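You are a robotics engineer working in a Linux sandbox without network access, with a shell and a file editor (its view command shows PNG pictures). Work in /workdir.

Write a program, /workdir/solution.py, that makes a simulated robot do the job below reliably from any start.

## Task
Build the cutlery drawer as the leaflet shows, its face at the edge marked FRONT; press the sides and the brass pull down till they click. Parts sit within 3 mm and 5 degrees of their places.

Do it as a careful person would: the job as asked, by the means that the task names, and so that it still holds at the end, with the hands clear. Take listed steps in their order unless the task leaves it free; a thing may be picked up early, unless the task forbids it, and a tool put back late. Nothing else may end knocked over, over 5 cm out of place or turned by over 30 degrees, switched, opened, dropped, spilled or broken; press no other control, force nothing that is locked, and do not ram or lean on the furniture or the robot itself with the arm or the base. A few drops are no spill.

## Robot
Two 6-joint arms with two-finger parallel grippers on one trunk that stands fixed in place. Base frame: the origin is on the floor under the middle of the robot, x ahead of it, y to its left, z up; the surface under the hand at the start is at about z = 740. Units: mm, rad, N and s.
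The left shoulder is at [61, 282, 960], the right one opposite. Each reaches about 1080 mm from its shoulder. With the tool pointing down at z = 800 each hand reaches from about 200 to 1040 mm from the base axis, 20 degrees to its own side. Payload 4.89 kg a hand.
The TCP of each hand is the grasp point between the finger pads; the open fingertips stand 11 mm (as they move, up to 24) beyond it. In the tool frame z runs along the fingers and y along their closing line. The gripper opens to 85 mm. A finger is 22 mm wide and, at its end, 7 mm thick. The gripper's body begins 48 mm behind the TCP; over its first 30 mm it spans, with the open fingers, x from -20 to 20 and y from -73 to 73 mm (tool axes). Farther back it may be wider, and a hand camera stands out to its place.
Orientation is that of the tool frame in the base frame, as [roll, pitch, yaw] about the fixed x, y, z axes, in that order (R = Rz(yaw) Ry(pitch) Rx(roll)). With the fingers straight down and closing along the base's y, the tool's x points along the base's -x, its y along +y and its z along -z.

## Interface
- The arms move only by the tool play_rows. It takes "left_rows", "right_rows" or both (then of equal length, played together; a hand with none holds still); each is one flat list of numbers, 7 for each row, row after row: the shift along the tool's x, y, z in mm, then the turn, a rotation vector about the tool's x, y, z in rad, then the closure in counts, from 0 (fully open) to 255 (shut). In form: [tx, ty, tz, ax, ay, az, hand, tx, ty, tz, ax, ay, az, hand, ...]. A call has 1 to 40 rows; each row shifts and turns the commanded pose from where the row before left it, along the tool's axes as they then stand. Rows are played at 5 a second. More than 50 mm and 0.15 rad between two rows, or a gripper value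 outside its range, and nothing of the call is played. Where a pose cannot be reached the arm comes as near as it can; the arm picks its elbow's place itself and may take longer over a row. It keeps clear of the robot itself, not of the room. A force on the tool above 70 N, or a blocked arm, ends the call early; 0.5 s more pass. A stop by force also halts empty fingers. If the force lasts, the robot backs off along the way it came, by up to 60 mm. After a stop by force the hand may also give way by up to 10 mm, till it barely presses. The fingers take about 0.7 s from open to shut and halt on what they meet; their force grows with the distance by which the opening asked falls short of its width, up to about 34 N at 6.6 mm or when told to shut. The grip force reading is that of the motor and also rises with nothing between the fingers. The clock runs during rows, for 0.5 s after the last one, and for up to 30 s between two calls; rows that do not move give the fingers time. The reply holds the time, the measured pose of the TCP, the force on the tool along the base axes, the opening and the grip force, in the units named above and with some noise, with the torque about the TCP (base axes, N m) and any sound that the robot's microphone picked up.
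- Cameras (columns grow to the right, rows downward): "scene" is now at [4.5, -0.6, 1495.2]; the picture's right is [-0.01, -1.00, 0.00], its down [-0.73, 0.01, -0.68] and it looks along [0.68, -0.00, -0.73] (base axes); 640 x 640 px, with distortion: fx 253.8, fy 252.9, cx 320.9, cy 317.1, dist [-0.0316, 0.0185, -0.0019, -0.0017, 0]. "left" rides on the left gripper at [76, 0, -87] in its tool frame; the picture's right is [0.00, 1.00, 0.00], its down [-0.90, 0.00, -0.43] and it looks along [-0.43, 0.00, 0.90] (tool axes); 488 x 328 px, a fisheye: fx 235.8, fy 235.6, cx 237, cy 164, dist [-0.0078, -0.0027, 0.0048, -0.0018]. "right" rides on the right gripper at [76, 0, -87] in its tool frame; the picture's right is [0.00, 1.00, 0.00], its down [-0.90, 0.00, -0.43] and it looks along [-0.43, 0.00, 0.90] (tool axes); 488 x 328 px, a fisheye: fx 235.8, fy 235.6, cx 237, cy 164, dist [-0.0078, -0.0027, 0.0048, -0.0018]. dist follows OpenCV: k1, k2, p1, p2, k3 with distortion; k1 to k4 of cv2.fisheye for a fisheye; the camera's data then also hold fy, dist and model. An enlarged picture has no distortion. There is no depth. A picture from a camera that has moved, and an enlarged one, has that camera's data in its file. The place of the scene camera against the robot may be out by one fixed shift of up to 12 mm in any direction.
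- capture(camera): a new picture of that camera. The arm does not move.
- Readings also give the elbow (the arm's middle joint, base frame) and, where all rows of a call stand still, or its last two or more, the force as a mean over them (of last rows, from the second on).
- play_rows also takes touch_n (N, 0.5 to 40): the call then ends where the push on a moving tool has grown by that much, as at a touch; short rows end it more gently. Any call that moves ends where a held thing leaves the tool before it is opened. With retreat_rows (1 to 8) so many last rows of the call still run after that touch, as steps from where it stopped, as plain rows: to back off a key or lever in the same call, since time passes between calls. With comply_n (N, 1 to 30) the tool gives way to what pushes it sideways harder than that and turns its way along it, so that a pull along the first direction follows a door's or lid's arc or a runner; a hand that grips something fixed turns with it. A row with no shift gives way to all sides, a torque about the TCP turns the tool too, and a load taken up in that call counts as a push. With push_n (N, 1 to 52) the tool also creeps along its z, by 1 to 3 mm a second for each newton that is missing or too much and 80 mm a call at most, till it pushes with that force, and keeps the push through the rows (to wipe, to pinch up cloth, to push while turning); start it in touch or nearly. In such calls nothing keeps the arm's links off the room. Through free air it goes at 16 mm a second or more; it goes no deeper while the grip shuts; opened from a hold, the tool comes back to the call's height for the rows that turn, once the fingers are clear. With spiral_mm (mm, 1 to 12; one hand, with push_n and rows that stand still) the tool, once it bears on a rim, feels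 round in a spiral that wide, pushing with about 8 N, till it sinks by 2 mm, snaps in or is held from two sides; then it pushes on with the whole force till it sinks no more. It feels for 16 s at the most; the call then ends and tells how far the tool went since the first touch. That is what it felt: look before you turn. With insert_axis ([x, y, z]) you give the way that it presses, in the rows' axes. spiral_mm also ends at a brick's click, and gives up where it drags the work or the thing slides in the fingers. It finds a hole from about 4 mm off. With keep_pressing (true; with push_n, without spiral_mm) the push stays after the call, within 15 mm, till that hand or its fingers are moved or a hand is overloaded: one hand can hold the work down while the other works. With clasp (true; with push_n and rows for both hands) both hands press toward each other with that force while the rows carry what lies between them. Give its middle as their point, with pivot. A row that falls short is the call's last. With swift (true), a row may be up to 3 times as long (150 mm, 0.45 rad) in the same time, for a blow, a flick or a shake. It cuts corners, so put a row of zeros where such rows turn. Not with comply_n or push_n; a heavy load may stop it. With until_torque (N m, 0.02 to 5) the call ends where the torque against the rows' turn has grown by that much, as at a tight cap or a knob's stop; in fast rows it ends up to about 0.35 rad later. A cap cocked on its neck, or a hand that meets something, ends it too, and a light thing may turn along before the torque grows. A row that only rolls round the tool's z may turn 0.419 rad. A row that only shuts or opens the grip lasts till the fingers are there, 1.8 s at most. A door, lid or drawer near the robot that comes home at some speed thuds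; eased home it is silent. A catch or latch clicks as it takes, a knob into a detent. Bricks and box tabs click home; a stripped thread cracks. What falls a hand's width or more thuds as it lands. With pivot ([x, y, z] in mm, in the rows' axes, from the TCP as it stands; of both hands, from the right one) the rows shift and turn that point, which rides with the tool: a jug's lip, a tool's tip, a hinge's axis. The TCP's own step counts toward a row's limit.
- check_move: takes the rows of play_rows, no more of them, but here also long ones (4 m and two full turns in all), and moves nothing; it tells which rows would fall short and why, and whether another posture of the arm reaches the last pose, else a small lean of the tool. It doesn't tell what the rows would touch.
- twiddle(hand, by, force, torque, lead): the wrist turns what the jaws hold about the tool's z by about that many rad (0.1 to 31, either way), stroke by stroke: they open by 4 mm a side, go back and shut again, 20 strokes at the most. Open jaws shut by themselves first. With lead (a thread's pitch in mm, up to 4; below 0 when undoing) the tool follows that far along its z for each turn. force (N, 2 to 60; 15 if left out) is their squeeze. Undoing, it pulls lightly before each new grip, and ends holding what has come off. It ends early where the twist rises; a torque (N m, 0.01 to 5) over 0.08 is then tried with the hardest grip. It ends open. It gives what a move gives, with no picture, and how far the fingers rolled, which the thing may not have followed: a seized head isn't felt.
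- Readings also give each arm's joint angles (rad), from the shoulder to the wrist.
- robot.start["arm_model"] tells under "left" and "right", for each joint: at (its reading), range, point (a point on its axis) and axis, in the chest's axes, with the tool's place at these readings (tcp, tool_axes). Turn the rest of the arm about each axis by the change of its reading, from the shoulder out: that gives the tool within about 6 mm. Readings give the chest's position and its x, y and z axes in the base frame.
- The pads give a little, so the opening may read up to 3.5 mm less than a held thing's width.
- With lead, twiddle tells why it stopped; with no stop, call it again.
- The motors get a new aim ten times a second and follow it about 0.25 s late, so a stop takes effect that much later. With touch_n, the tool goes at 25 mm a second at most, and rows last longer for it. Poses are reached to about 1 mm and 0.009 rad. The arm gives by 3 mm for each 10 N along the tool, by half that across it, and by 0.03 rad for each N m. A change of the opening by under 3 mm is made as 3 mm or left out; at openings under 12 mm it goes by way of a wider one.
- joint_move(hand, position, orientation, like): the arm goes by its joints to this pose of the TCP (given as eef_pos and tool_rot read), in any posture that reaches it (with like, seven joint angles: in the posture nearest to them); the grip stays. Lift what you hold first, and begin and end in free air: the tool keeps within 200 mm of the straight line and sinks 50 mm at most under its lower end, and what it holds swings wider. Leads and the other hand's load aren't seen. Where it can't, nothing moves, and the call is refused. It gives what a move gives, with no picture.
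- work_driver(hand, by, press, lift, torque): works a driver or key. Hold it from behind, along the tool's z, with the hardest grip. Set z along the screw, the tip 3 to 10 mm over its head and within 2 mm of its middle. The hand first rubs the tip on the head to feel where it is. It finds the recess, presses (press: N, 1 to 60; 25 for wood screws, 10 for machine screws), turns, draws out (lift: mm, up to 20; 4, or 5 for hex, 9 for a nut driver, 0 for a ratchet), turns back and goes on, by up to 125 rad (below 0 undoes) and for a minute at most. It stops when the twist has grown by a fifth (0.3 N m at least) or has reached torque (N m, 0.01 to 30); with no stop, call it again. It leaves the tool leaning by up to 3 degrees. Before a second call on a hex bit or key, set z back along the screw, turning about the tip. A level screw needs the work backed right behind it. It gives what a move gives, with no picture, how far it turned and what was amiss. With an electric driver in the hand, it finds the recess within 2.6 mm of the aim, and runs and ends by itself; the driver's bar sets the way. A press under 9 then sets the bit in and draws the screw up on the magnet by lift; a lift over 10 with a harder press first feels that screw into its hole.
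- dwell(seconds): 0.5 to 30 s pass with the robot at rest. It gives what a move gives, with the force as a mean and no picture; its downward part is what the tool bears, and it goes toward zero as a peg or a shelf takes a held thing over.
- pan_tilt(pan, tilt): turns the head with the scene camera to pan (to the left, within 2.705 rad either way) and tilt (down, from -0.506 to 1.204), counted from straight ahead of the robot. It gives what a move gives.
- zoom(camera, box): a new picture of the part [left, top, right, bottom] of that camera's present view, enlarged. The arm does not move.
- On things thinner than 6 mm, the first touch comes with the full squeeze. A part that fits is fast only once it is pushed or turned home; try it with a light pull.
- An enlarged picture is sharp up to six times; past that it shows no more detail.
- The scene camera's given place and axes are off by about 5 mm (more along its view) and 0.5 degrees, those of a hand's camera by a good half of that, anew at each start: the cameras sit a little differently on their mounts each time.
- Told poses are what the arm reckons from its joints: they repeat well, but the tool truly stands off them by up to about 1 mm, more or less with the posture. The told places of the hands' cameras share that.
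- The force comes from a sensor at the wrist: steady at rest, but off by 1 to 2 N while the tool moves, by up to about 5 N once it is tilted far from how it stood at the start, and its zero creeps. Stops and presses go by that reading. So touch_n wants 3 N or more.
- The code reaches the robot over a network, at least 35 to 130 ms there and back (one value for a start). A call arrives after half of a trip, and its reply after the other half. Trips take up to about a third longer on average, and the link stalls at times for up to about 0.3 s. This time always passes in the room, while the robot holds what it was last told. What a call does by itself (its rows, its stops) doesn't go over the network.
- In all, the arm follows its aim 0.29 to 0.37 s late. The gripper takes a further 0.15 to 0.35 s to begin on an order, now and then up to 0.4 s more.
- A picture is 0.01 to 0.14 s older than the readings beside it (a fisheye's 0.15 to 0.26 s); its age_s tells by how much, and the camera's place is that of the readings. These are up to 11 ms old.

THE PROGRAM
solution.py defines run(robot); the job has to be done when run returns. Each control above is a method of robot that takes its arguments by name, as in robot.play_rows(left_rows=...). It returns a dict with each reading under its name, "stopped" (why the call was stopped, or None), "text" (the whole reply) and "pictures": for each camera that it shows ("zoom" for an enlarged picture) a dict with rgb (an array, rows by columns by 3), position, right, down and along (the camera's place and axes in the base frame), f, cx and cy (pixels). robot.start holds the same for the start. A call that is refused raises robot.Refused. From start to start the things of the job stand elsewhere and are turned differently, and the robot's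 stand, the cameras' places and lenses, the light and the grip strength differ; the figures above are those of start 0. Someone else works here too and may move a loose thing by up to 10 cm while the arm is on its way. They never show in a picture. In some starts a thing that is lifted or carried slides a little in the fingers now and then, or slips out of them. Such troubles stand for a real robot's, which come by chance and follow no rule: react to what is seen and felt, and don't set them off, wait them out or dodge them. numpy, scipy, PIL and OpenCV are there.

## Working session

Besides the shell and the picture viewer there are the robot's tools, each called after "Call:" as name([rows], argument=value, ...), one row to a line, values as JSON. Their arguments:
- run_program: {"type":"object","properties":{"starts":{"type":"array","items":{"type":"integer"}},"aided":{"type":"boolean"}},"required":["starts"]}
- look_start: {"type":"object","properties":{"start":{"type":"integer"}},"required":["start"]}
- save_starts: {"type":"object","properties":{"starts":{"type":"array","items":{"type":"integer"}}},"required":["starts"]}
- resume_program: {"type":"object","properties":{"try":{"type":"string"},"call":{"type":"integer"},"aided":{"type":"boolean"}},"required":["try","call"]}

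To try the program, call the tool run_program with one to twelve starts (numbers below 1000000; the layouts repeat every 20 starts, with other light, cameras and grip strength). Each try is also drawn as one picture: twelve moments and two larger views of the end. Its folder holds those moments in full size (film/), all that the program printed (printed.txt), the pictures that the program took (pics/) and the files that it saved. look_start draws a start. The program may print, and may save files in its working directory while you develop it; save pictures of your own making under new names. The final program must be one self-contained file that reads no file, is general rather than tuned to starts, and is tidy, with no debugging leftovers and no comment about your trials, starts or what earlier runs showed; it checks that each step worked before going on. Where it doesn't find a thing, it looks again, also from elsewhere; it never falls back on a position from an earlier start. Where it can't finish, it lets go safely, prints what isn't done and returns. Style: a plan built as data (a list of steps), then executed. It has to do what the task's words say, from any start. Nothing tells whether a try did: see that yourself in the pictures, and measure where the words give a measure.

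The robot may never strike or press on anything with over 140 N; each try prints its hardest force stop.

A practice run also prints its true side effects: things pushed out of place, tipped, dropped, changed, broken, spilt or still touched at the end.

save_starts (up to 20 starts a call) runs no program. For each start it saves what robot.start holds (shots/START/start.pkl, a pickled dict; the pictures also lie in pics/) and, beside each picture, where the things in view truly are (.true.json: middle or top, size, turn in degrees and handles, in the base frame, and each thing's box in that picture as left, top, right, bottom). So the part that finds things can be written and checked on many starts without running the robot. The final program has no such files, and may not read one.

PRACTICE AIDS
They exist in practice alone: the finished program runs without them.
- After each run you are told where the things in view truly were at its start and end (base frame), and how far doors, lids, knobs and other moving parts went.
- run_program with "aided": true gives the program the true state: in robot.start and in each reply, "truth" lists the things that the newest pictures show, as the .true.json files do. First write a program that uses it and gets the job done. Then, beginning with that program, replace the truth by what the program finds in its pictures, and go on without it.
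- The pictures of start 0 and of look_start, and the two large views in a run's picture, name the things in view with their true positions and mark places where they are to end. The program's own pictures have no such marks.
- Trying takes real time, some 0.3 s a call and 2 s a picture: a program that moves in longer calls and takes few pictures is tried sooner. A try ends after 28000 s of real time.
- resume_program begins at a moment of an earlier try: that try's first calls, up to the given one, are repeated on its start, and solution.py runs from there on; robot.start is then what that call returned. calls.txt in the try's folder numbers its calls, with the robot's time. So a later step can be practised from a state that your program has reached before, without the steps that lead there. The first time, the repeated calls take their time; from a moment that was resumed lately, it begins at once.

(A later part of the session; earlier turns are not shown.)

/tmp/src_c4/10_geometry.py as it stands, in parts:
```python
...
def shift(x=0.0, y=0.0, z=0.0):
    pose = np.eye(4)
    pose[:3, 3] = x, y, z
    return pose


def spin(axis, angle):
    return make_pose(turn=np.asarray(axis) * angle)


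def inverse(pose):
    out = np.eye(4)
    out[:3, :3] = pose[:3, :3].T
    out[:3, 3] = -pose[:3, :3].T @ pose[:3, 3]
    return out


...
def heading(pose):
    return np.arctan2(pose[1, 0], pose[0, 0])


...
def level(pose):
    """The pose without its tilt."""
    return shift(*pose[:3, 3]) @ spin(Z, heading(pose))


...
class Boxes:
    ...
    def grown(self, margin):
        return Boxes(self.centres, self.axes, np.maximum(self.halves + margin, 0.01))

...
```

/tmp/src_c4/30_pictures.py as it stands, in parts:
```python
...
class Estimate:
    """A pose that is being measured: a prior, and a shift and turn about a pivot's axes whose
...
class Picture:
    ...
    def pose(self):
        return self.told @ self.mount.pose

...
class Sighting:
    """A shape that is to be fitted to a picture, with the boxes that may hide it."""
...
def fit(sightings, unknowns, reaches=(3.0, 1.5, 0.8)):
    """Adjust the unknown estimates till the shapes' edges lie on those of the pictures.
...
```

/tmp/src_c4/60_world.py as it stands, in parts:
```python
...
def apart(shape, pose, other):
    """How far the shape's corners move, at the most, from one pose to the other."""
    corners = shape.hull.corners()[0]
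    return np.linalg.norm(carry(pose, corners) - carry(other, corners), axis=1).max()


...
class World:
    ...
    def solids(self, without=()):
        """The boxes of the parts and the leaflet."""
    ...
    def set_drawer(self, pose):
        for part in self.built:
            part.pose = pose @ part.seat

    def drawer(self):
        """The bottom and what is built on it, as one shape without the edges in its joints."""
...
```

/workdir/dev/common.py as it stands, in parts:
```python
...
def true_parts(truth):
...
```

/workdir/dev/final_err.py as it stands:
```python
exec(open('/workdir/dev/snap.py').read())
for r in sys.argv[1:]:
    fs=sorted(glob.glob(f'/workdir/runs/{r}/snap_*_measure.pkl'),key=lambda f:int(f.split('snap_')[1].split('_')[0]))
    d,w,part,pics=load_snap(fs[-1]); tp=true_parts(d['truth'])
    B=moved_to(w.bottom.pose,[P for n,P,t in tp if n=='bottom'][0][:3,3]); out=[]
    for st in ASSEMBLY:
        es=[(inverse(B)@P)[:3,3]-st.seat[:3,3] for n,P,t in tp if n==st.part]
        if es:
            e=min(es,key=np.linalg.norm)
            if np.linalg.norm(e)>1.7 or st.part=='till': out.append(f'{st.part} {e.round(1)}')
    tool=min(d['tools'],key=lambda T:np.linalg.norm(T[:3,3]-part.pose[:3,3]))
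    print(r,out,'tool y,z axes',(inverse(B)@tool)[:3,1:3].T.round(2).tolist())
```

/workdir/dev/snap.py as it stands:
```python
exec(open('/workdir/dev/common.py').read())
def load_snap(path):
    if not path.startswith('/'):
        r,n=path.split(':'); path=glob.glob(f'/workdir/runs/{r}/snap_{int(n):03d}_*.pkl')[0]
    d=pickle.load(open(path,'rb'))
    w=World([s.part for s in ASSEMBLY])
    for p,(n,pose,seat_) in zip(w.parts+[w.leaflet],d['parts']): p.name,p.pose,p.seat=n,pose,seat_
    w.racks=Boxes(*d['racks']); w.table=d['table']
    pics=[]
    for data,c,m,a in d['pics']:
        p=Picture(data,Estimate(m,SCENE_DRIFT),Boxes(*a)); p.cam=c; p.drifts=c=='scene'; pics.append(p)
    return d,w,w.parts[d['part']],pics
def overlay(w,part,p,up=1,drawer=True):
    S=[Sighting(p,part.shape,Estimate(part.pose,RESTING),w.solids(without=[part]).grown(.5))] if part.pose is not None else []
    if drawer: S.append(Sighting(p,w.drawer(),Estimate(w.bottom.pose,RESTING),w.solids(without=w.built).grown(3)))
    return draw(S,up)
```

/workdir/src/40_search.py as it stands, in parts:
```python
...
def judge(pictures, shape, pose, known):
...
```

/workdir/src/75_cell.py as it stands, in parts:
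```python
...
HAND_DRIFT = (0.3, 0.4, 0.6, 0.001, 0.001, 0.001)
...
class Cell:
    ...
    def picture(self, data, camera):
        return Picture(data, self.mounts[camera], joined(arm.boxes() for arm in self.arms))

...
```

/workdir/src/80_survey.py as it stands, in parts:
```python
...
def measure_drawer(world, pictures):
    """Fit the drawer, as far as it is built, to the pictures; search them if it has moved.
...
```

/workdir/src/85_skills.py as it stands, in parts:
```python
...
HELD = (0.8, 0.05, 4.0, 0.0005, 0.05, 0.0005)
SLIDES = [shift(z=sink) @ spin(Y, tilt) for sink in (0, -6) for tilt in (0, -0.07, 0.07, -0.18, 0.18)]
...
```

```bash
cd /workdir && export OMP_NUM_THREADS=1 OPENBLAS_NUM_THREADS=1 && cat > dev/t_meas.py <<'E'
exec(open('/workdir/dev/snap.py').read())
import re
def terr(name,pose,truth):
    es=[pose[:3,3]-P[:3,3] for n,P,t in true_parts(truth) if n==name]
    return min(es,key=np.linalg.norm)
def mp(world, part, pictures, pivot, spread, stages, drawer, pen):
    known = world.solids(without=[part]).grown(0.5); best=part.pose
    for starts in stages:
        fits=[]
        for start in starts:
            estimate = Estimate(pivot @ start @ inverse(pivot) @ best, spread, pivot)
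            sightings = [Sighting(picture, part.shape, estimate, known) for picture in pictures]
            fit(sightings, [estimate])
            score = judge(pictures, part.shape, estimate.pose, known).score
            fits.append((score - apart(part.shape, estimate.pose, part.pose) / 800 - pen*abs(start[0,3]), sightings))
        rating, sightings = max(fits, key=lambda fitted: fitted[0]); best=sightings[0].estimate.pose
    unknowns = [estimate for sighting in sightings + drawer for estimate in (sighting.estimate, sighting.picture.mount)]
    fit(sightings + drawer, list(dict.fromkeys(unknowns)), (1.5, 0.8))
    part.pose = sightings[0].estimate.pose
    if drawer: world.set_drawer(level(drawer[0].estimate.pose))
    return rating
XS=[shift(x) for x in (0,-2.5,2.5)]
V=[(0.8,[SLIDES],0),(2.0,[SLIDES],0),(1.0,[SLIDES,XS],0.004),(2.0,[SLIDES,XS],0.004)]
R=[]
for r in sys.argv[1:]:
  fs=sorted(glob.glob(f'/workdir/runs/{r}/snap_*.pkl'))
  for i,f in enumerate(fs):
    if not (f.endswith('measure.pkl') and fs[i-1].endswith('confirm.pkl')): continue
    out=[]
    for sx,stages,pen in V:
        d,w,part,pics=load_snap(f)
        tool=min(d['tools'],key=lambda t:np.linalg.norm(t[:3,3]-part.pose[:3,3]))
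        if np.linalg.norm(part.pose[:2,3]-w.bottom.pose[:2,3])>200 or not d['truth']: break
        m=Estimate(pics[0].mount.pose,HAND_DRIFT)
        for p in pics:
            if p.cam!='scene': p.mount=m
        pivot = tool @ shift(z=6) @ spin(Y, np.arctan2(tool[2, 0], tool[2, 2]))
        dr=measure_drawer(w,pics)
        sc=mp(w,part,pics,pivot,(sx,*HELD[1:]),stages,dr,pen)
        e=(terr(part.name,part.pose,d['truth'])-terr('bottom',w.bottom.pose,d['truth']))@part.pose[:3,:3]
        out.append(np.r_[sc,e])
    else:
        print(r[-2:],f[-15:-12],f'{part.name:13s}',*[f'| {o[0]:.2f} {o[1]:5.1f} {o[2]:4.1f}' for o in out],flush=True); R.append(out)
print(np.sqrt((np.array(R)**2).mean(0)))
E
(python3 dev/t_meas.py 018_start98 018_start84 018_start85 > /tmp/c1.txt &  python3 dev/t_meas.py 018_start83 018_start92 018_start96 > /tmp/c2.txt; wait); cat /tmp/c1.txt /tmp/c2.txt
```

```text
98 061 left side     | 0.85   0.2  0.0 | 0.85   0.1  0.0 | 0.85   0.1 -0.0 | 0.86   0.1 -0.3
98 094 right side    | 0.61  -2.5 -0.2 | 0.61  -2.5 -0.2 | 0.77   0.8  0.5 | 0.77   0.8  0.4
98 221 right side    | 0.75   0.3 -3.2 | 0.75   0.3 -3.2 | 0.75   0.3 -3.1 | 0.75   0.3 -3.1
98 237 right side    | 0.84   0.3  0.5 | 0.84   0.3  0.5 | 0.84   0.4  0.5 | 0.84   0.4  0.5
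98 274 inner front   | 0.68   0.1 -0.1 | 0.68   0.2 -0.2 | 0.68   0.2 -0.2 | 0.68   0.2 -0.2
98 300 back          | 0.81  -0.8 -0.7 | 0.81  -0.8 -0.7 | 0.81  -0.8 -0.7 | 0.81  -0.8 -0.7
98 327 cross divider | 0.79  -0.5  0.4 | 0.79  -0.5  0.4 | 0.79  -0.6  0.4 | 0.80  -0.6  0.4
98 356 long divider  | 0.54  -0.4  0.7 | 0.55  -0.3  0.6 | 0.55  -0.2  0.7 | 0.55  -0.2  0.7
98 397 long divider  | 0.52   0.2  1.0 | 0.53   0.4  1.0 | 0.53   0.4  1.0 | 0.53   0.5  1.0
98 439 long divider  | 0.55   0.3 -1.6 | 0.55  -0.1 -1.7 | 0.55  -0.1 -1.7 | 0.55  -0.1 -1.7
98 469 short divider | 0.22  -4.1  1.8 | 0.26  -0.3  2.0 | 0.31   0.1  1.9 | 0.31   0.1  1.9
98 516 short divider | 0.21   2.9 -1.6 | 0.22   0.1 -1.6 | 0.26  -0.7 -1.6 | 0.26  -0.8 -1.5
98 577 face          | 0.73   1.1 -0.1 | 0.73   1.1 -0.1 | 0.73   1.1 -0.2 | 0.73   1.1 -0.1
98 613 pull          | 0.78   0.4  0.7 | 0.78   0.5  0.7 | 0.78   0.5  0.6 | 0.78   0.5  0.6
98 651 till          | 0.81   0.3 -0.3 | 0.81   0.2 -0.3 | 0.82   0.2 -0.3 | 0.82   0.2 -0.3
84 124 left side     | 0.76  -0.3 -0.9 | 0.76  -0.3 -0.9 | 0.77  -0.3 -0.9 | 0.77  -0.3 -1.0
84 159 right side    | 0.77  -0.6 -0.6 | 0.77  -0.7 -0.6 | 0.77  -0.7 -0.5 | 0.77  -0.8 -0.5
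84 307 inner front   | 0.74  -2.1 -1.3 | 0.84   0.8 -1.3 | 0.83   0.9 -1.3 | 0.84   0.9 -1.2
84 387 back          | 0.68  -1.0  0.2 | 0.68  -1.1  0.1 | 0.68  -1.1  0.2 | 0.68  -1.2  0.2
84 411 cross divider | 0.58  -0.5 -0.5 | 0.59  -0.5 -0.5 | 0.59  -0.5 -0.5 | 0.59  -0.5 -0.5
84 440 long divider  | 0.74   0.3  0.1 | 0.74   0.2  0.1 | 0.74   0.3  0.1 | 0.74   0.3  0.1
84 495 long divider  | 0.72   0.3 -0.6 | 0.72   0.4 -0.7 | 0.73   0.6 -0.7 | 0.74   0.4 -0.7
84 526 long divider  | 0.72   0.6 -0.6 | 0.72   0.7 -0.6 | 0.74   0.7 -0.6 | 0.74   0.7 -0.6
84 593 short divider | 0.53  -0.4 -0.3 | 0.52  -0.3 -0.3 | 0.52  -0.3 -0.3 | 0.52  -0.3 -0.3
84 628 short divider | 0.53   0.6  0.5 | 0.53   0.5  0.5 | 0.53   0.5  0.4 | 0.53   0.5  0.4
84 664 face          | 0.61   1.5  0.2 | 0.61   1.5  0.2 | 0.61   1.6  0.2 | 0.61   1.5  0.2
85 079 left side     | 0.81   0.3 -0.1 | 0.81   0.4 -0.1 | 0.82   0.4 -0.1 | 0.82   0.4 -0.1
85 128 right side    | 0.82  -0.6  1.0 | 0.82  -0.6  1.0 | 0.83  -0.6  1.0 | 0.83  -0.6  1.0
85 164 inner front   | 0.80  -0.5 -0.5 | 0.79  -0.4 -0.5 | 0.80  -0.5 -0.5 | 0.80  -0.5 -0.5
85 188 back          | 0.82   0.0 -0.7 | 0.82   0.1 -0.7 | 0.82   0.1 -0.7 | 0.82   0.1 -0.7
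85 250 cross divider | 0.83   0.3 -0.2 | 0.83   0.3 -0.1 | 0.83   0.3 -0.2 | 0.83   0.3 -0.1
85 278 long divider  | 0.77  -0.2  0.2 | 0.76  -0.1  0.2 | 0.76  -0.1  0.2 | 0.76  -0.1  0.2
85 308 long divider  | 0.74  -0.2  0.3 | 0.74  -0.3  0.3 | 0.75  -0.3  0.3 | 0.75  -0.4  0.3
85 338 long divider  | 0.75  -0.3 -0.4 | 0.75  -0.2 -0.4 | 0.75  -0.2 -0.5 | 0.76  -0.2 -0.5
85 392 short divider | 0.66   0.8 -0.3 | 0.66   0.9 -0.3 | 0.67   0.9 -0.3 | 0.66   0.9 -0.3
85 426 short divider | 0.68  -0.9  1.1 | 0.68  -0.9  1.1 | 0.67  -0.8  1.1 | 0.67  -0.9  1.1
85 465 face          | 0.69  -0.0 -0.8 | 0.69  -0.0 -0.8 | 0.69  -0.0 -0.8 | 0.69  -0.0 -0.8
85 536 pull          | 0.61  -0.8 -0.3 | 0.61  -0.8 -0.3 | 0.62  -0.8 -0.2 | 0.62  -0.7 -0.2
85 592 till          | 0.82  -0.0  0.1 | 0.82  -0.0  0.1 | 0.82  -0.0  0.1 | 0.82  -0.0  0.1
[[0.7  1.1  0.87 0.67]
 [0.71 0.69 0.89 0.77]
 [0.72 0.59 0.88 0.68]
 [0.72 0.61 0.87 0.66]]
83 099 left side     | 0.54  -2.8  0.4 | 0.54  -2.8  0.4 | 0.68  -0.2  0.2 | 0.68  -0.2  0.1
83 397 right side    | 0.65   0.7  0.5 | 0.65   0.8  0.4 | 0.65   0.8  0.4 | 0.65   0.8  0.4
83 432 inner front   | 0.67  -0.1 -0.1 | 0.67  -0.2 -0.1 | 0.67  -0.2 -0.1 | 0.67  -0.2 -0.1
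83 458 back          | 0.76   0.2  0.5 | 0.76   0.2  0.5 | 0.77   0.2  0.5 | 0.77   0.2  0.5
83 487 cross divider | 0.71  -0.4 -0.1 | 0.71  -0.4 -0.1 | 0.72  -0.4 -0.2 | 0.72  -0.4 -0.2
83 514 long divider  | 0.53  -0.4  0.5 | 0.53  -0.3  0.5 | 0.53  -0.3  0.5 | 0.53  -0.3  0.5
83 542 long divider  | 0.53  -0.3  1.1 | 0.52  -0.2  1.0 | 0.52  -0.2  1.0 | 0.52  -0.2  1.0
83 570 long divider  | 0.42  -3.1  0.9 | 0.46  -0.5  0.9 | 0.46  -0.5  0.9 | 0.46  -0.5  0.9
83 600 short divider | 0.23  -0.4  1.8 | 0.24   0.0  1.8 | 0.24   0.0  1.8 | 0.24   0.1  1.8
83 634 short divider | 0.27  -1.8  1.1 | 0.33  -0.2  1.0 | 0.33  -0.2  1.0 | 0.32  -0.2  1.0
83 669 face          | 0.63  -0.4 -0.3 | 0.63  -0.4 -0.3 | 0.64  -0.5 -0.4 | 0.64  -0.4 -0.3
83 704 pull          | 0.61  -1.9 -0.0 | 0.61  -2.0 -0.1 | 0.61  -2.1 -0.1 | 0.61  -2.2 -0.1
83 745 till          | 0.82  -1.0  0.7 | 0.82  -1.0  0.7 | 0.82  -1.0  0.7 | 0.82  -1.0  0.7
92 097 left side     | 0.74   1.0 -0.2 | 0.74   1.0 -0.2 | 0.74   0.9 -0.3 | 0.74   0.9 -0.2
92 134 right side    | 0.66  -0.4 -0.1 | 0.66  -0.4 -0.1 | 0.66  -0.5 -0.2 | 0.66  -0.4 -0.2
92 171 inner front   | 0.77   0.6 -0.4 | 0.77   0.7 -0.4 | 0.78   0.9 -0.2 | 0.78   0.8 -0.3
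92 227 back          | 0.77  -0.5  0.0 | 0.77  -0.6  0.1 | 0.77  -0.6  0.1 | 0.77  -0.6  0.0
92 256 cross divider | 0.81  -0.0  0.4 | 0.81  -0.1  0.4 | 0.81  -0.1  0.4 | 0.81  -0.1  0.4
92 302 long divider  | 0.58  -0.6 -0.4 | 0.59  -0.5 -0.4 | 0.59  -0.5 -0.4 | 0.59  -0.5 -0.4
92 331 long divider  | 0.54  -0.5  0.3 | 0.54  -0.3  0.2 | 0.54  -0.2  0.3 | 0.55  -0.2  0.3
92 360 long divider  | 0.55  -0.6  0.6 | 0.56  -0.4  0.5 | 0.56  -0.3  0.6 | 0.56  -0.3  0.6
92 392 short divider | 0.39   0.4  0.8 | 0.39   0.5  0.8 | 0.38   0.4  0.8 | 0.38   0.4  0.8
92 425 short divider | 0.38  -0.4 -0.9 | 0.38  -0.5 -0.9 | 0.37  -0.5 -0.9 | 0.38  -0.6 -1.0
92 458 face          | 0.63  -0.0 -0.3 | 0.63   0.0 -0.3 | 0.64   0.1 -0.2 | 0.64   0.0 -0.3
92 508 pull          | 0.69   0.1  0.6 | 0.69   0.1  0.7 | 0.70  -0.0  0.7 | 0.70  -0.1  0.7
92 555 till          | 0.84  -1.4  0.6 | 0.83  -1.4  0.6 | 0.84  -1.4  0.6 | 0.84  -1.4  0.6
96 077 left side     | 0.70   0.3  0.3 | 0.70  -0.0  0.3 | 0.71   0.4  0.3 | 0.71   0.2  0.3
96 114 right side    | 0.75  -0.0  0.4 | 0.75  -0.1  0.4 | 0.75  -0.5  0.6 | 0.76  -0.3  0.5
96 147 inner front   | 0.61  -0.5  0.6 | 0.61  -0.6  0.5 | 0.61  -0.6  0.5 | 0.61  -0.6  0.5
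96 171 back          | 0.80   0.6 -0.6 | 0.80   0.6 -0.6 | 0.80   0.7 -0.6 | 0.80   0.7 -0.6
96 195 cross divider | 0.80   0.2 -0.4 | 0.80   0.2 -0.4 | 0.80   0.2 -0.4 | 0.80   0.2 -0.4
96 239 long divider  | 0.59   0.5 -0.2 | 0.60   0.5 -0.2 | 0.60   0.5 -0.1 | 0.60   0.5 -0.2
96 270 long divider  | 0.59   1.1 -0.4 | 0.59   1.1 -0.4 | 0.59   1.1 -0.4 | 0.59   1.1 -0.4
96 301 long divider  | 0.63  -0.5 -0.5 | 0.63  -0.5 -0.5 | 0.63  -0.4 -0.5 | 0.63  -0.4 -0.5
96 334 short divider | 0.49   0.2 -1.2 | 0.49   0.3 -1.2 | 0.48   0.1 -1.2 | 0.48   0.2 -1.2
96 368 short divider | 0.53   0.3 -0.0 | 0.52   0.3  0.0 | 0.51   0.4 -0.1 | 0.51   0.4 -0.1
96 402 face          | 0.76  -0.6 -0.4 | 0.76  -0.6 -0.4 | 0.77  -0.6 -0.4 | 0.77  -0.6 -0.4
96 437 pull          | 0.63  -0.0  0.3 | 0.63   0.4  0.2 | 0.65   0.3  0.2 | 0.65   0.5  0.3
96 476 till          | 0.70   0.5  0.5 | 0.70   0.4  0.5 | 0.70   0.4  0.5 | 0.70   0.4  0.5
[[0.64 0.94 0.61 0.83]
 [0.64 0.76 0.61 0.89]
 [0.65 0.63 0.6  0.92]
 [0.65 0.63 0.61 0.92]]
```

```bash
cd /workdir && cat runs/01[3-8]_*/log.txt | grep -o 'heard .*' | sed 's/[0-9.]\+/N/g' | sort | uniq -c | sort -rn | head -20; grep -B8 -A22 'pop' runs/018_start92/log.txt | cut -c1-150
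```

```text
     50 heard snap
      8 heard 
      4 heard thud
      2 heard snap, pop, pop
      1 heard pop
   part 0.57 [-0.  -0.   0.1  0.   0.  -0.1] err [-1.   0.8  0.3 -3.6  1.4 -7.5] drawer [-0.6 -0.5 -1.5] err [-1.7  0.7 -0.1]
   rim 68 force [-2.2 -0.7  2.5] [ 0.13 -0.1   0.05] None
   short 64.5
   drawer 0.88
   part 0.77 [-0.5 -0.   0.5  0.  17.6  0. ] err [-1.3  0.7  0.2 -1.6 21.  -0.7] drawer [ 0.9  0.6 -0.4] err [-0.7  1.3 -0. ]
   drawer 0.92
   part 0.61 [-0.1 -0.   0.3  0.   0.  -0. ] err [-1.2  0.5  0.2  0.7  7.  -9.6] drawer [-0.6 -0.7 -0.3] err [-1.4  0.6 -0.1]
   rim 68 force [-1.3  0.4  1.3] [ 0.11 -0.06  0.07] None
   call 193 play_rows | stopped in row 8 (right hand): the force on the tool changed by as much as was asked; the  | heard pop
stopped in row 8 (right hand): the force on the tool changed by as much as was asked; the commanded pose now lies on the row's line, as far along as t
   short 49.5
   call 194 play_rows |  | heard snap
   drawer 0.85
   part 0.72 [ -1.   -0.   -0.3   0.  112.6  -0.2] err [ -2.5  -0.   -0.1  -0.5 110.6   3.1] drawer [-1.8  0.7 -6.2] err [-1.1  1.4 -0. ]
   drawer 0.86
   part 0.59 [ 0.  -0.  -0.1  0.   0.1 -0.2] err [-1.9 -0.1 -0.3 -3.4 -0.2 -4.3] drawer [-0.3 -1.  -1.2] err [-1.4  0.4 -0. ]
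   rim 68 force [-0.1 -0.2  0.1] [ 0.06 -0.03 -0.05] None
   short 0.0
[456s #211 cpu146] secure inner front inner front
[456s #211 cpu146] inspect inner front 
   drawer 0.86
   part 0.85 [  1.   -0.3   0.1 -25.9  -2.8   3.2] err [ -1.   -0.7   0.1 -25.9  -2.6  -9.6] drawer [ 0.3 -0.3 -0.1] err [-1.1  0.  -0.1]
   off [  0.8  -0.8   0.2 -25.9  -2.8   2.9]
STEP 5 #214 back
[457s #214 cpu147] build_in back
[457s #214 cpu147] pick  back
   scores (np.float64(0.85), np.float64(0.85))
   confirm [-0.3 -0.6  0.4 -2.1 -0.1 -0.8] err [ 0.1  0.3 -0.2 -0.   0.  -3.9]
   scores (np.float64(0.88), np.float64(0.84))
   confirm [-0.3 -0.1  0.8 -0.1 -0.1  0.3] err [-0.2  0.2  0.6 -0.1 -0.  -3.7]
transfer right 3.5308323753677193
```

```bash
cd /workdir && grep -l 'snap, pop' runs/*/log.txt; for f in $(grep -l 'snap, pop' runs/*/log.txt); do grep -B7 -A9 'snap, pop' $f | cut -c1-190; done | head -60; python3 dev/final_err.py 018_start92 | head -20
```

```text
runs/016_start50/log.txt
runs/016_start73/log.txt
   part 0.75 [-0.1 -0.  -0.9 -0.  54.3 -0. ] err [ 0.5  0.7 -0.3  3.5 56.4  4.7] drawer [-0.2  0.2  1.1] err [-0.1 -0.8  0. ]
   drawer 0.57
   part 0.75 [-0.1 -0.   0.2  0.   6.3 -0. ] err [ 0.1  0.7 -0.6  0.6  8.7  6.8] drawer [-0.   0.  -0.1] err [-0.1 -0.8  0. ]
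   rim 16 force [ 0.  -0.2  0.1] [ 0.05 -0.02  0.02] None
   short 0.5
[772s #455 cpu99] secure pull pull
[772s #455 cpu99] press pull  
   call 459 play_rows |  | heard snap, pop, pop
   pressed [ 4.3  0.2 -3. ] [ 1.4  2.7 49.3]
[783s #462 cpu99] inspect pull 
   drawer 0.60
   part 0.76 [-0.5 -1.5 -1.4  4.9  2.3  2.4] err [-0.2  0.6 -0.4  4.9  2.3  8.2] drawer [ 0.1 -0.1 -2.2] err [ 1.  -0.9  0. ]
   off [-0.4 -1.3 -1.4  4.9  2.3  2. ]
STEP 14 #466 till
[784s #466 cpu101] build_in till
[784s #466 cpu101] pick  till
   confirm [-0.6  0.6 -0.3 -0.8  2.   3.6] err [-1.2 -0.5 -0.2  1.9 -0.   5.2]
   part 0.73 [ 0.3 -0.  -0.6 -0.  -9.8  0. ] err [ 0.4 -0.  -0.9  4.2 -9.9 -4.1] drawer [ 1.   1.6 -1.9] err [ 0.9 -0.4  0.2]
   drawer 0.56
   part 0.72 [ 0.2 -0.   0.1 -0.   0.3  0. ] err [ 0.2  0.4 -0.5  2.7 -0.7 -3.8] drawer [-0.1 -0.2  0.5] err [ 0.7 -0.6  0.2]
   rim 16 force [ 1.6 -0.5  2.2] [ 0.19 -0.19  0.05] None
   short -0.2
[845s #506 cpu130] secure pull pull
[845s #506 cpu130] press pull  
   call 510 play_rows |  | heard snap, pop, pop
   pressed [ 8.2 -1.  -3.6] [-2.2  8.7 49.5]
[857s #513 cpu130] inspect pull 
   drawer 0.55
   part 0.72 [-0.1 -1.1 -1.4 18.7  2.5 -1. ] err [ 0.1  0.4 -0.4 18.7  2.4 -5.4] drawer [-0.9 -0.4 -0. ] err [-0.1 -1.   0.3]
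   off [ 0.2 -1.1 -1.8 18.7  2.5 -1. ]
STEP 14 #517 till
[858s #517 cpu133] build_in till
[858s #517 cpu133] pick  till
   confirm [ 0.4  0.1  0.  -1.8 -2.1 -0.9] err [ 0.6  0.2 -0.  -0.1  2.8  5.2]
018_start92 ['till [-0.9  0.   0. ]'] tool y,z axes [[1.0, 0.0, 0.0], [0.0, -0.0, -1.0]]
```

```bash
cd /workdir && ls runs/016_start73 | grep -v snap_ | head -30; cat runs/016_start73/printed.txt | head; sed -n 505,514p runs/016_start73/calls.txt | cut -c1-420; cat dev/final_err.py; grep -h -A1 'press pull' runs/01[5-8]_*/log.txt | grep -c snap; for f in runs/01[3-8]_*/log.txt; do echo $f $(grep -A2 'press pull' $f | grep -E 'heard|pressed' | sed 's/.*| heard//' | tr '\n' ' '); done
```

```text
calls.txt
film
film.png
log.txt
pics
printed.txt
solution.py
state_00.pkl
state_01.pkl
state_02.pkl
state_03.pkl
state_04.pkl
state_05.pkl
state_06.pkl
state_07.pkl
state_08.pkl
state_09.pkl
state_10.pkl
state_11.pkl
state_12.pkl
state_13.pkl
state_14.pkl
state_15.pkl
Given up: there was nothing to press on. Not done: building in the till.
505 843.7 s play_rows
506 845.2 s play_rows
507 847.2 s play_rows
508 849.5 s play_rows
509 851.1 s play_rows
510 853.8 s play_rows
511 855.0 s play_rows
512 856.1 s play_rows
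513 857.1 s play_rows
514 858.4 s play_rows
exec(open('/workdir/dev/snap.py').read())
for r in sys.argv[1:]:
    fs=sorted(glob.glob(f'/workdir/runs/{r}/snap_*_measure.pkl'),key=lambda f:int(f.split('snap_')[1].split('_')[0]))
    d,w,part,pics=load_snap(fs[-1]); tp=true_parts(d['truth'])
    B=moved_to(w.bottom.pose,[P for n,P,t in tp if n=='bottom'][0][:3,3]); out=[]
    for st in ASSEMBLY:
        es=[(inverse(B)@P)[:3,3]-st.seat[:3,3] for n,P,t in tp if n==st.part]
        if es:
            e=min(es,key=np.linalg.norm)
            if np.linalg.norm(e)>1.7 or st.part=='till': out.append(f'{st.part} {e.round(1)}')
    tool=min(d['tools'],key=lambda T:np.linalg.norm(T[:3,3]-part.pose[:3,3]))
    print(r,out,'tool y,z axes',(inverse(B)@tool)[:3,1:3].T.round(2).tolist())
15
runs/013_start41/log.txt
runs/013_start42/log.txt
runs/013_start49/log.txt
runs/013_start54/log.txt
runs/014_start56/log.txt
runs/015_start47/log.txt snap pressed [ 0.1 -0.2 -1.8] [-10.3 6.4 50.9]
runs/015_start50/log.txt
runs/015_start51/log.txt snap pressed [ 0. 0. -1.7] [-12.6 6.3 49. ]
runs/015_start54/log.txt snap pressed [ 0. -0.2 -2.1] [-10.5 7.1 51.7]
runs/016_start50/log.txt snap, pop, pop pressed [ 4.3 0.2 -3. ] [ 1.4 2.7 49.3]
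runs/016_start51/log.txt snap pressed [ 0. 0. -2.1] [-10.6 6.5 50. ]
runs/016_start61/log.txt
runs/016_start66/log.txt snap pressed [-0.3 -0.4 -2. ] [-9.6 9. 50.6]
runs/016_start69/log.txt
runs/016_start73/log.txt snap, pop, pop pressed [ 8.2 -1. -3.6] [-2.2 8.7 49.5]
runs/017_start73/log.txt
runs/018_start61/log.txt
runs/018_start69/log.txt snap pressed [ 0.1 0.3 -1.8] [-9.9 5.8 50.2] excess -2.7
runs/018_start80/log.txt
runs/018_start82/log.txt
runs/018_start83/log.txt snap pressed [ 0.2 0.2 -1.8] [-10.3 4.5 50. ] excess -0.8
runs/018_start84/log.txt
runs/018_start85/log.txt snap pressed [ 0.1 -0.3 -1.8] [-10.7 8.6 50. ] excess -0.5
runs/018_start88/log.txt snap pressed [ 0.6 0.4 -2. ] [-7.5 -4.5 49.4] excess -1.9
runs/018_start92/log.txt snap pressed [ 0.5 0.4 -1.8] [-9.3 7.2 50.8] excess -2.3
runs/018_start95/log.txt snap pressed [ 0. -0.3 -1.9] [-11.6 7.3 49.3] excess -1.5
runs/018_start96/log.txt snap pressed [-0.3 -0.2 -1.9] [-9.4 8.7 49.4] excess -0.9
runs/018_start98/log.txt snap pressed [ 0.9 -1.2 -2.2] [-9. 4.1 49.1] excess -5.0
```

```bash
cd /workdir && cat > /tmp/a.py <<'E'
exec(open('/workdir/dev/snap.py').read())
for r in ('016_start73','016_start50'):
    fs=sorted(glob.glob(f'/workdir/runs/{r}/snap_*_measure.pkl'),key=lambda f:int(f.split('snap_')[1].split('_')[0]))
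    last=None
    for f in fs:
        d,w,part,pics=load_snap(f)
        if part.name not in('pull','till'): continue
        print(r,f[-15:-12],part.name,'yaw',round(np.degrees(heading(w.bottom.pose))),[(t['name'][:9],t['centre'],t.get('tilt'),t['foot_top_z']) for t in d['truth'] if t['name'] in('left drawer side','right drawer side','drawer bottom','edge pull')])
E
python3 /tmp/a.py | cut -c1-330; grep -n 'pop\|snap' runs/016_start73/log.txt runs/016_start50/log.txt runs/017_start73/log.txt
```

```text
016_start73 495 pull yaw 84 [('drawer bo', [749.0, -12.0, 746.0], 0, [740.0, 752.0]), ('left draw', [736.0, -134.0, 782.0], 0, [743.0, 820.0]), ('right dra', [763.0, 111.0, 782.0], 0, [743.0, 820.0]), ('edge pull', [903.0, -29.0, 871.0], 0, [863.0, 879.0])]
016_start73 499 pull yaw 84 [('drawer bo', [749.0, -12.0, 746.0], 0, [740.0, 752.0]), ('left draw', [736.0, -134.0, 782.0], 0, [743.0, 820.0]), ('right dra', [763.0, 111.0, 782.0], 0, [743.0, 820.0]), ('edge pull', [902.0, -28.0, 851.0], 1, [843.0, 860.0])]
016_start73 517 pull yaw 84 [('drawer bo', [749.0, -12.0, 746.0], 0, [740.0, 752.0]), ('left draw', [736.0, -134.0, 783.0], 0, [744.0, 821.0]), ('right dra', [764.0, 110.0, 783.0], 0, [744.0, 822.0]), ('edge pull', [904.0, -29.0, 829.0], 1, [821.0, 838.0])]
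016_start73 532 till yaw 84 [('drawer bo', [749.0, -12.0, 746.0], 0, [740.0, 752.0]), ('left draw', [736.0, -134.0, 783.0], 0, [744.0, 821.0]), ('right dra', [764.0, 110.0, 783.0], 0, [744.0, 822.0]), ('edge pull', [904.0, -29.0, 829.0], 1, [821.0, 838.0])]
016_start73 536 till yaw 84 [('drawer bo', [749.0, -12.0, 746.0], 0, [740.0, 752.0]), ('left draw', [736.0, -134.0, 783.0], 0, [744.0, 821.0]), ('right dra', [764.0, 110.0, 783.0], 0, [744.0, 822.0]), ('edge pull', [904.0, -29.0, 829.0], 1, [821.0, 838.0])]
016_start73 546 till yaw 84 [('drawer bo', [749.0, -12.0, 746.0], 0, [740.0, 752.0]), ('left draw', [736.0, -134.0, 783.0], 0, [744.0, 821.0]), ('right dra', [764.0, 110.0, 783.0], 0, [744.0, 822.0]), ('edge pull', [904.0, -29.0, 829.0], 1, [821.0, 838.0])]
016_start73 554 till yaw 84 [('drawer bo', [749.0, -12.0, 746.0], 0, [740.0, 752.0]), ('left draw', [736.0, -134.0, 783.0], 0, [744.0, 821.0]), ('right dra', [764.0, 110.0, 783.0], 0, [744.0, 822.0]), ('edge pull', [904.0, -29.0, 829.0], 1, [821.0, 838.0])]
016_start73 561 till yaw 84 [('drawer bo', [749.0, -12.0, 746.0], 0, [740.0, 752.0]), ('left draw', [736.0, -134.0, 783.0], 0, [744.0, 821.0]), ('right dra', [764.0, 110.0, 783.0], 0, [744.0, 822.0]), ('edge pull', [904.0, -29.0, 829.0], 1, [821.0, 838.0])]
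016_start73 569 till yaw 84 [('drawer bo', [749.0, -12.0, 746.0], 0, [740.0, 752.0]), ('left draw', [736.0, -134.0, 783.0], 0, [744.0, 821.0]), ('right dra', [764.0, 110.0, 783.0], 0, [744.0, 822.0]), ('edge pull', [904.0, -29.0, 829.0], 1, [821.0, 838.0])]
016_start73 577 till yaw 84 [('drawer bo', [749.0, -12.0, 746.0], 0, [740.0, 752.0]), ('left draw', [736.0, -134.0, 783.0], 0, [744.0, 821.0]), ('right dra', [764.0, 110.0, 783.0], 0, [744.0, 822.0]), ('edge pull', [904.0, -29.0, 829.0], 1, [821.0, 838.0])]
016_start73 584 till yaw 84 [('drawer bo', [749.0, -12.0, 746.0], 0, [740.0, 752.0]), ('left draw', [736.0, -134.0, 783.0], 0, [744.0, 821.0]), ('right dra', [764.0, 110.0, 783.0], 0, [744.0, 822.0]), ('edge pull', [904.0, -29.0, 829.0], 1, [821.0, 838.0])]
016_start73 591 till yaw 84 [('drawer bo', [749.0, -12.0, 746.0], 0, [740.0, 752.0]), ('left draw', [736.0, -134.0, 783.0], 0, [744.0, 821.0]), ('right dra', [764.0, 110.0, 783.0], 0, [744.0, 822.0]), ('edge pull', [904.0, -29.0, 829.0], 1, [821.0, 838.0])]
016_start73 598 till yaw 84 [('drawer bo', [749.0, -12.0, 746.0], 0, [740.0, 752.0]), ('left draw', [736.0, -134.0, 783.0], 0, [744.0, 821.0]), ('right dra', [764.0, 110.0, 783.0], 0, [744.0, 822.0]), ('edge pull', [904.0, -29.0, 829.0], 1, [821.0, 838.0])]
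016_start73 605 till yaw 84 [('drawer bo', [749.0, -12.0, 746.0], 0, [740.0, 752.0]), ('left draw', [736.0, -134.0, 783.0], 0, [744.0, 821.0]), ('right dra', [764.0, 110.0, 783.0], 0, [744.0, 822.0]), ('edge pull', [904.0, -29.0, 829.0], 1, [821.0, 838.0])]
016_start73 612 till yaw 84 [('drawer bo', [749.0, -12.0, 746.0], 0, [740.0, 752.0]), ('left draw', [736.0, -134.0, 783.0], 0, [744.0, 822.0]), ('right dra', [764.0, 110.0, 783.0], 0, [744.0, 822.0]), ('edge pull', [904.0, -29.0, 829.0], 1, [821.0, 838.0])]
016_start73 619 till yaw 84 [('drawer bo', [749.0, -12.0, 746.0], 0, [740.0, 752.0]), ('left draw', [736.0, -134.0, 783.0], 0, [744.0, 822.0]), ('right dra', [764.0, 110.0, 783.0], 0, [744.0, 822.0]), ('edge pull', [904.0, -29.0, 829.0], 1, [821.0, 838.0])]
016_start73 626 till yaw 84 [('drawer bo', [749.0, -12.0, 746.0], 0, [740.0, 752.0]), ('left draw', [736.0, -134.0, 783.0], 0, [744.0, 822.0]), ('right dra', [764.0, 110.0, 783.0], 0, [744.0, 822.0]), ('edge pull', [904.0, -29.0, 829.0], 1, [821.0, 838.0])]
016_start50 439 pull yaw 93 [('drawer bo', [647.0, 15.0, 746.0], 0, [740.0, 752.0]), ('left draw', [654.0, -108.0, 782.0], 0, [743.0, 820.0]), ('right dra', [640.0, 137.0, 782.0], 0, [743.0, 820.0]), ('edge pull', [800.0, 25.0, 872.0], 0, [863.0, 880.0])]
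016_start50 444 pull yaw 93 [('drawer bo', [647.0, 15.0, 746.0], 0, [740.0, 752.0]), ('left draw', [654.0, -108.0, 782.0], 0, [743.0, 820.0]), ('right dra', [640.0, 137.0, 782.0], 0, [743.0, 820.0]), ('edge pull', [802.0, 23.0, 850.0], 2, [841.0, 859.0])]
016_start50 448 pull yaw 93 [('drawer bo', [647.0, 15.0, 746.0], 0, [740.0, 752.0]), ('left draw', [654.0, -108.0, 782.0], 0, [743.0, 820.0]), ('right dra', [640.0, 137.0, 782.0], 0, [743.0, 820.0]), ('edge pull', [802.0, 24.0, 852.0], 1, [843.0, 860.0])]
016_start50 466 pull yaw 93 [('drawer bo', [647.0, 14.0, 746.0], 0, [740.0, 752.0]), ('left draw', [655.0, -108.0, 783.0], 0, [744.0, 821.0]), ('right dra', [641.0, 137.0, 783.0], 0, [744.0, 821.0]), ('edge pull', [803.0, 24.0, 829.0], 1, [821.0, 838.0])]
016_start50 497 till yaw 93 [('drawer bo', [647.0, 14.0, 746.0], 0, [740.0, 752.0]), ('left draw', [655.0, -108.0, 783.0], 0, [744.0, 821.0]), ('right dra', [641.0, 137.0, 783.0], 0, [744.0, 821.0]), ('edge pull', [803.0, 24.0, 829.0], 1, [821.0, 838.0])]
016_start50 501 till yaw 93 [('drawer bo', [647.0, 14.0, 746.0], 0, [740.0, 752.0]), ('left draw', [655.0, -108.0, 783.0], 0, [744.0, 821.0]), ('right dra', [641.0, 137.0, 783.0], 0, [744.0, 821.0]), ('edge pull', [803.0, 24.0, 829.0], 1, [821.0, 838.0])]
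016_start50 504 till yaw 93 [('drawer bo', [647.0, 14.0, 746.0], 0, [740.0, 752.0]), ('left draw', [655.0, -108.0, 783.0], 0, [744.0, 821.0]), ('right dra', [641.0, 137.0, 783.0], 0, [744.0, 821.0]), ('edge pull', [803.0, 24.0, 829.0], 1, [821.0, 838.0])]
016_start50 507 till yaw 93 [('drawer bo', [647.0, 14.0, 746.0], 0, [740.0, 752.0]), ('left draw', [655.0, -108.0, 783.0], 0, [744.0, 821.0]), ('right dra', [641.0, 137.0, 783.0], 0, [744.0, 821.0]), ('edge pull', [803.0, 24.0, 829.0], 1, [821.0, 838.0])]
016_start50 510 till yaw 93 [('drawer bo', [647.0, 14.0, 746.0], 0, [740.0, 752.0]), ('left draw', [655.0, -108.0, 783.0], 0, [744.0, 821.0]), ('right dra', [641.0, 137.0, 783.0], 0, [744.0, 821.0]), ('edge pull', [803.0, 24.0, 829.0], 1, [821.0, 838.0])]
016_start50 513 till yaw 93 [('drawer bo', [647.0, 14.0, 746.0], 0, [740.0, 752.0]), ('left draw', [655.0, -108.0, 783.0], 0, [744.0, 821.0]), ('right dra', [641.0, 137.0, 783.0], 0, [744.0, 821.0]), ('edge pull', [803.0, 24.0, 829.0], 1, [821.0, 838.0])]
016_start50 516 till yaw 93 [('drawer bo', [647.0, 14.0, 746.0], 0, [740.0, 752.0]), ('left draw', [655.0, -108.0, 783.0], 0, [744.0, 821.0]), ('right dra', [641.0, 137.0, 783.0], 0, [744.0, 821.0]), ('edge pull', [803.0, 24.0, 829.0], 1, [821.0, 838.0])]
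016_start50 519 till yaw 93 [('drawer bo', [647.0, 14.0, 746.0], 0, [740.0, 752.0]), ('left draw', [655.0, -108.0, 783.0], 0, [744.0, 821.0]), ('right dra', [641.0, 137.0, 783.0], 0, [744.0, 821.0]), ('edge pull', [803.0, 24.0, 829.0], 1, [821.0, 838.0])]
016_start50 522 till yaw 93 [('drawer bo', [647.0, 14.0, 746.0], 0, [740.0, 752.0]), ('left draw', [655.0, -108.0, 783.0], 0, [744.0, 821.0]), ('right dra', [641.0, 137.0, 783.0], 0, [744.0, 821.0]), ('edge pull', [803.0, 24.0, 829.0], 1, [821.0, 838.0])]
016_start50 525 till yaw 93 [('drawer bo', [647.0, 14.0, 746.0], 0, [740.0, 752.0]), ('left draw', [655.0, -108.0, 783.0], 0, [744.0, 821.0]), ('right dra', [641.0, 137.0, 783.0], 0, [744.0, 821.0]), ('edge pull', [803.0, 24.0, 829.0], 1, [821.0, 838.0])]
runs/016_start73/log.txt:41:   call 100 play_rows |  | heard snap
runs/016_start73/log.txt:68:   call 154 play_rows |  | heard snap
runs/016_start73/log.txt:298:   call 510 play_rows |  | heard snap, pop, pop
runs/016_start50/log.txt:29:   call 86 play_rows |  | heard snap
runs/016_start50/log.txt:50:   call 123 play_rows |  | heard snap
runs/016_start50/log.txt:247:   call 459 play_rows |  | heard snap, pop, pop
```

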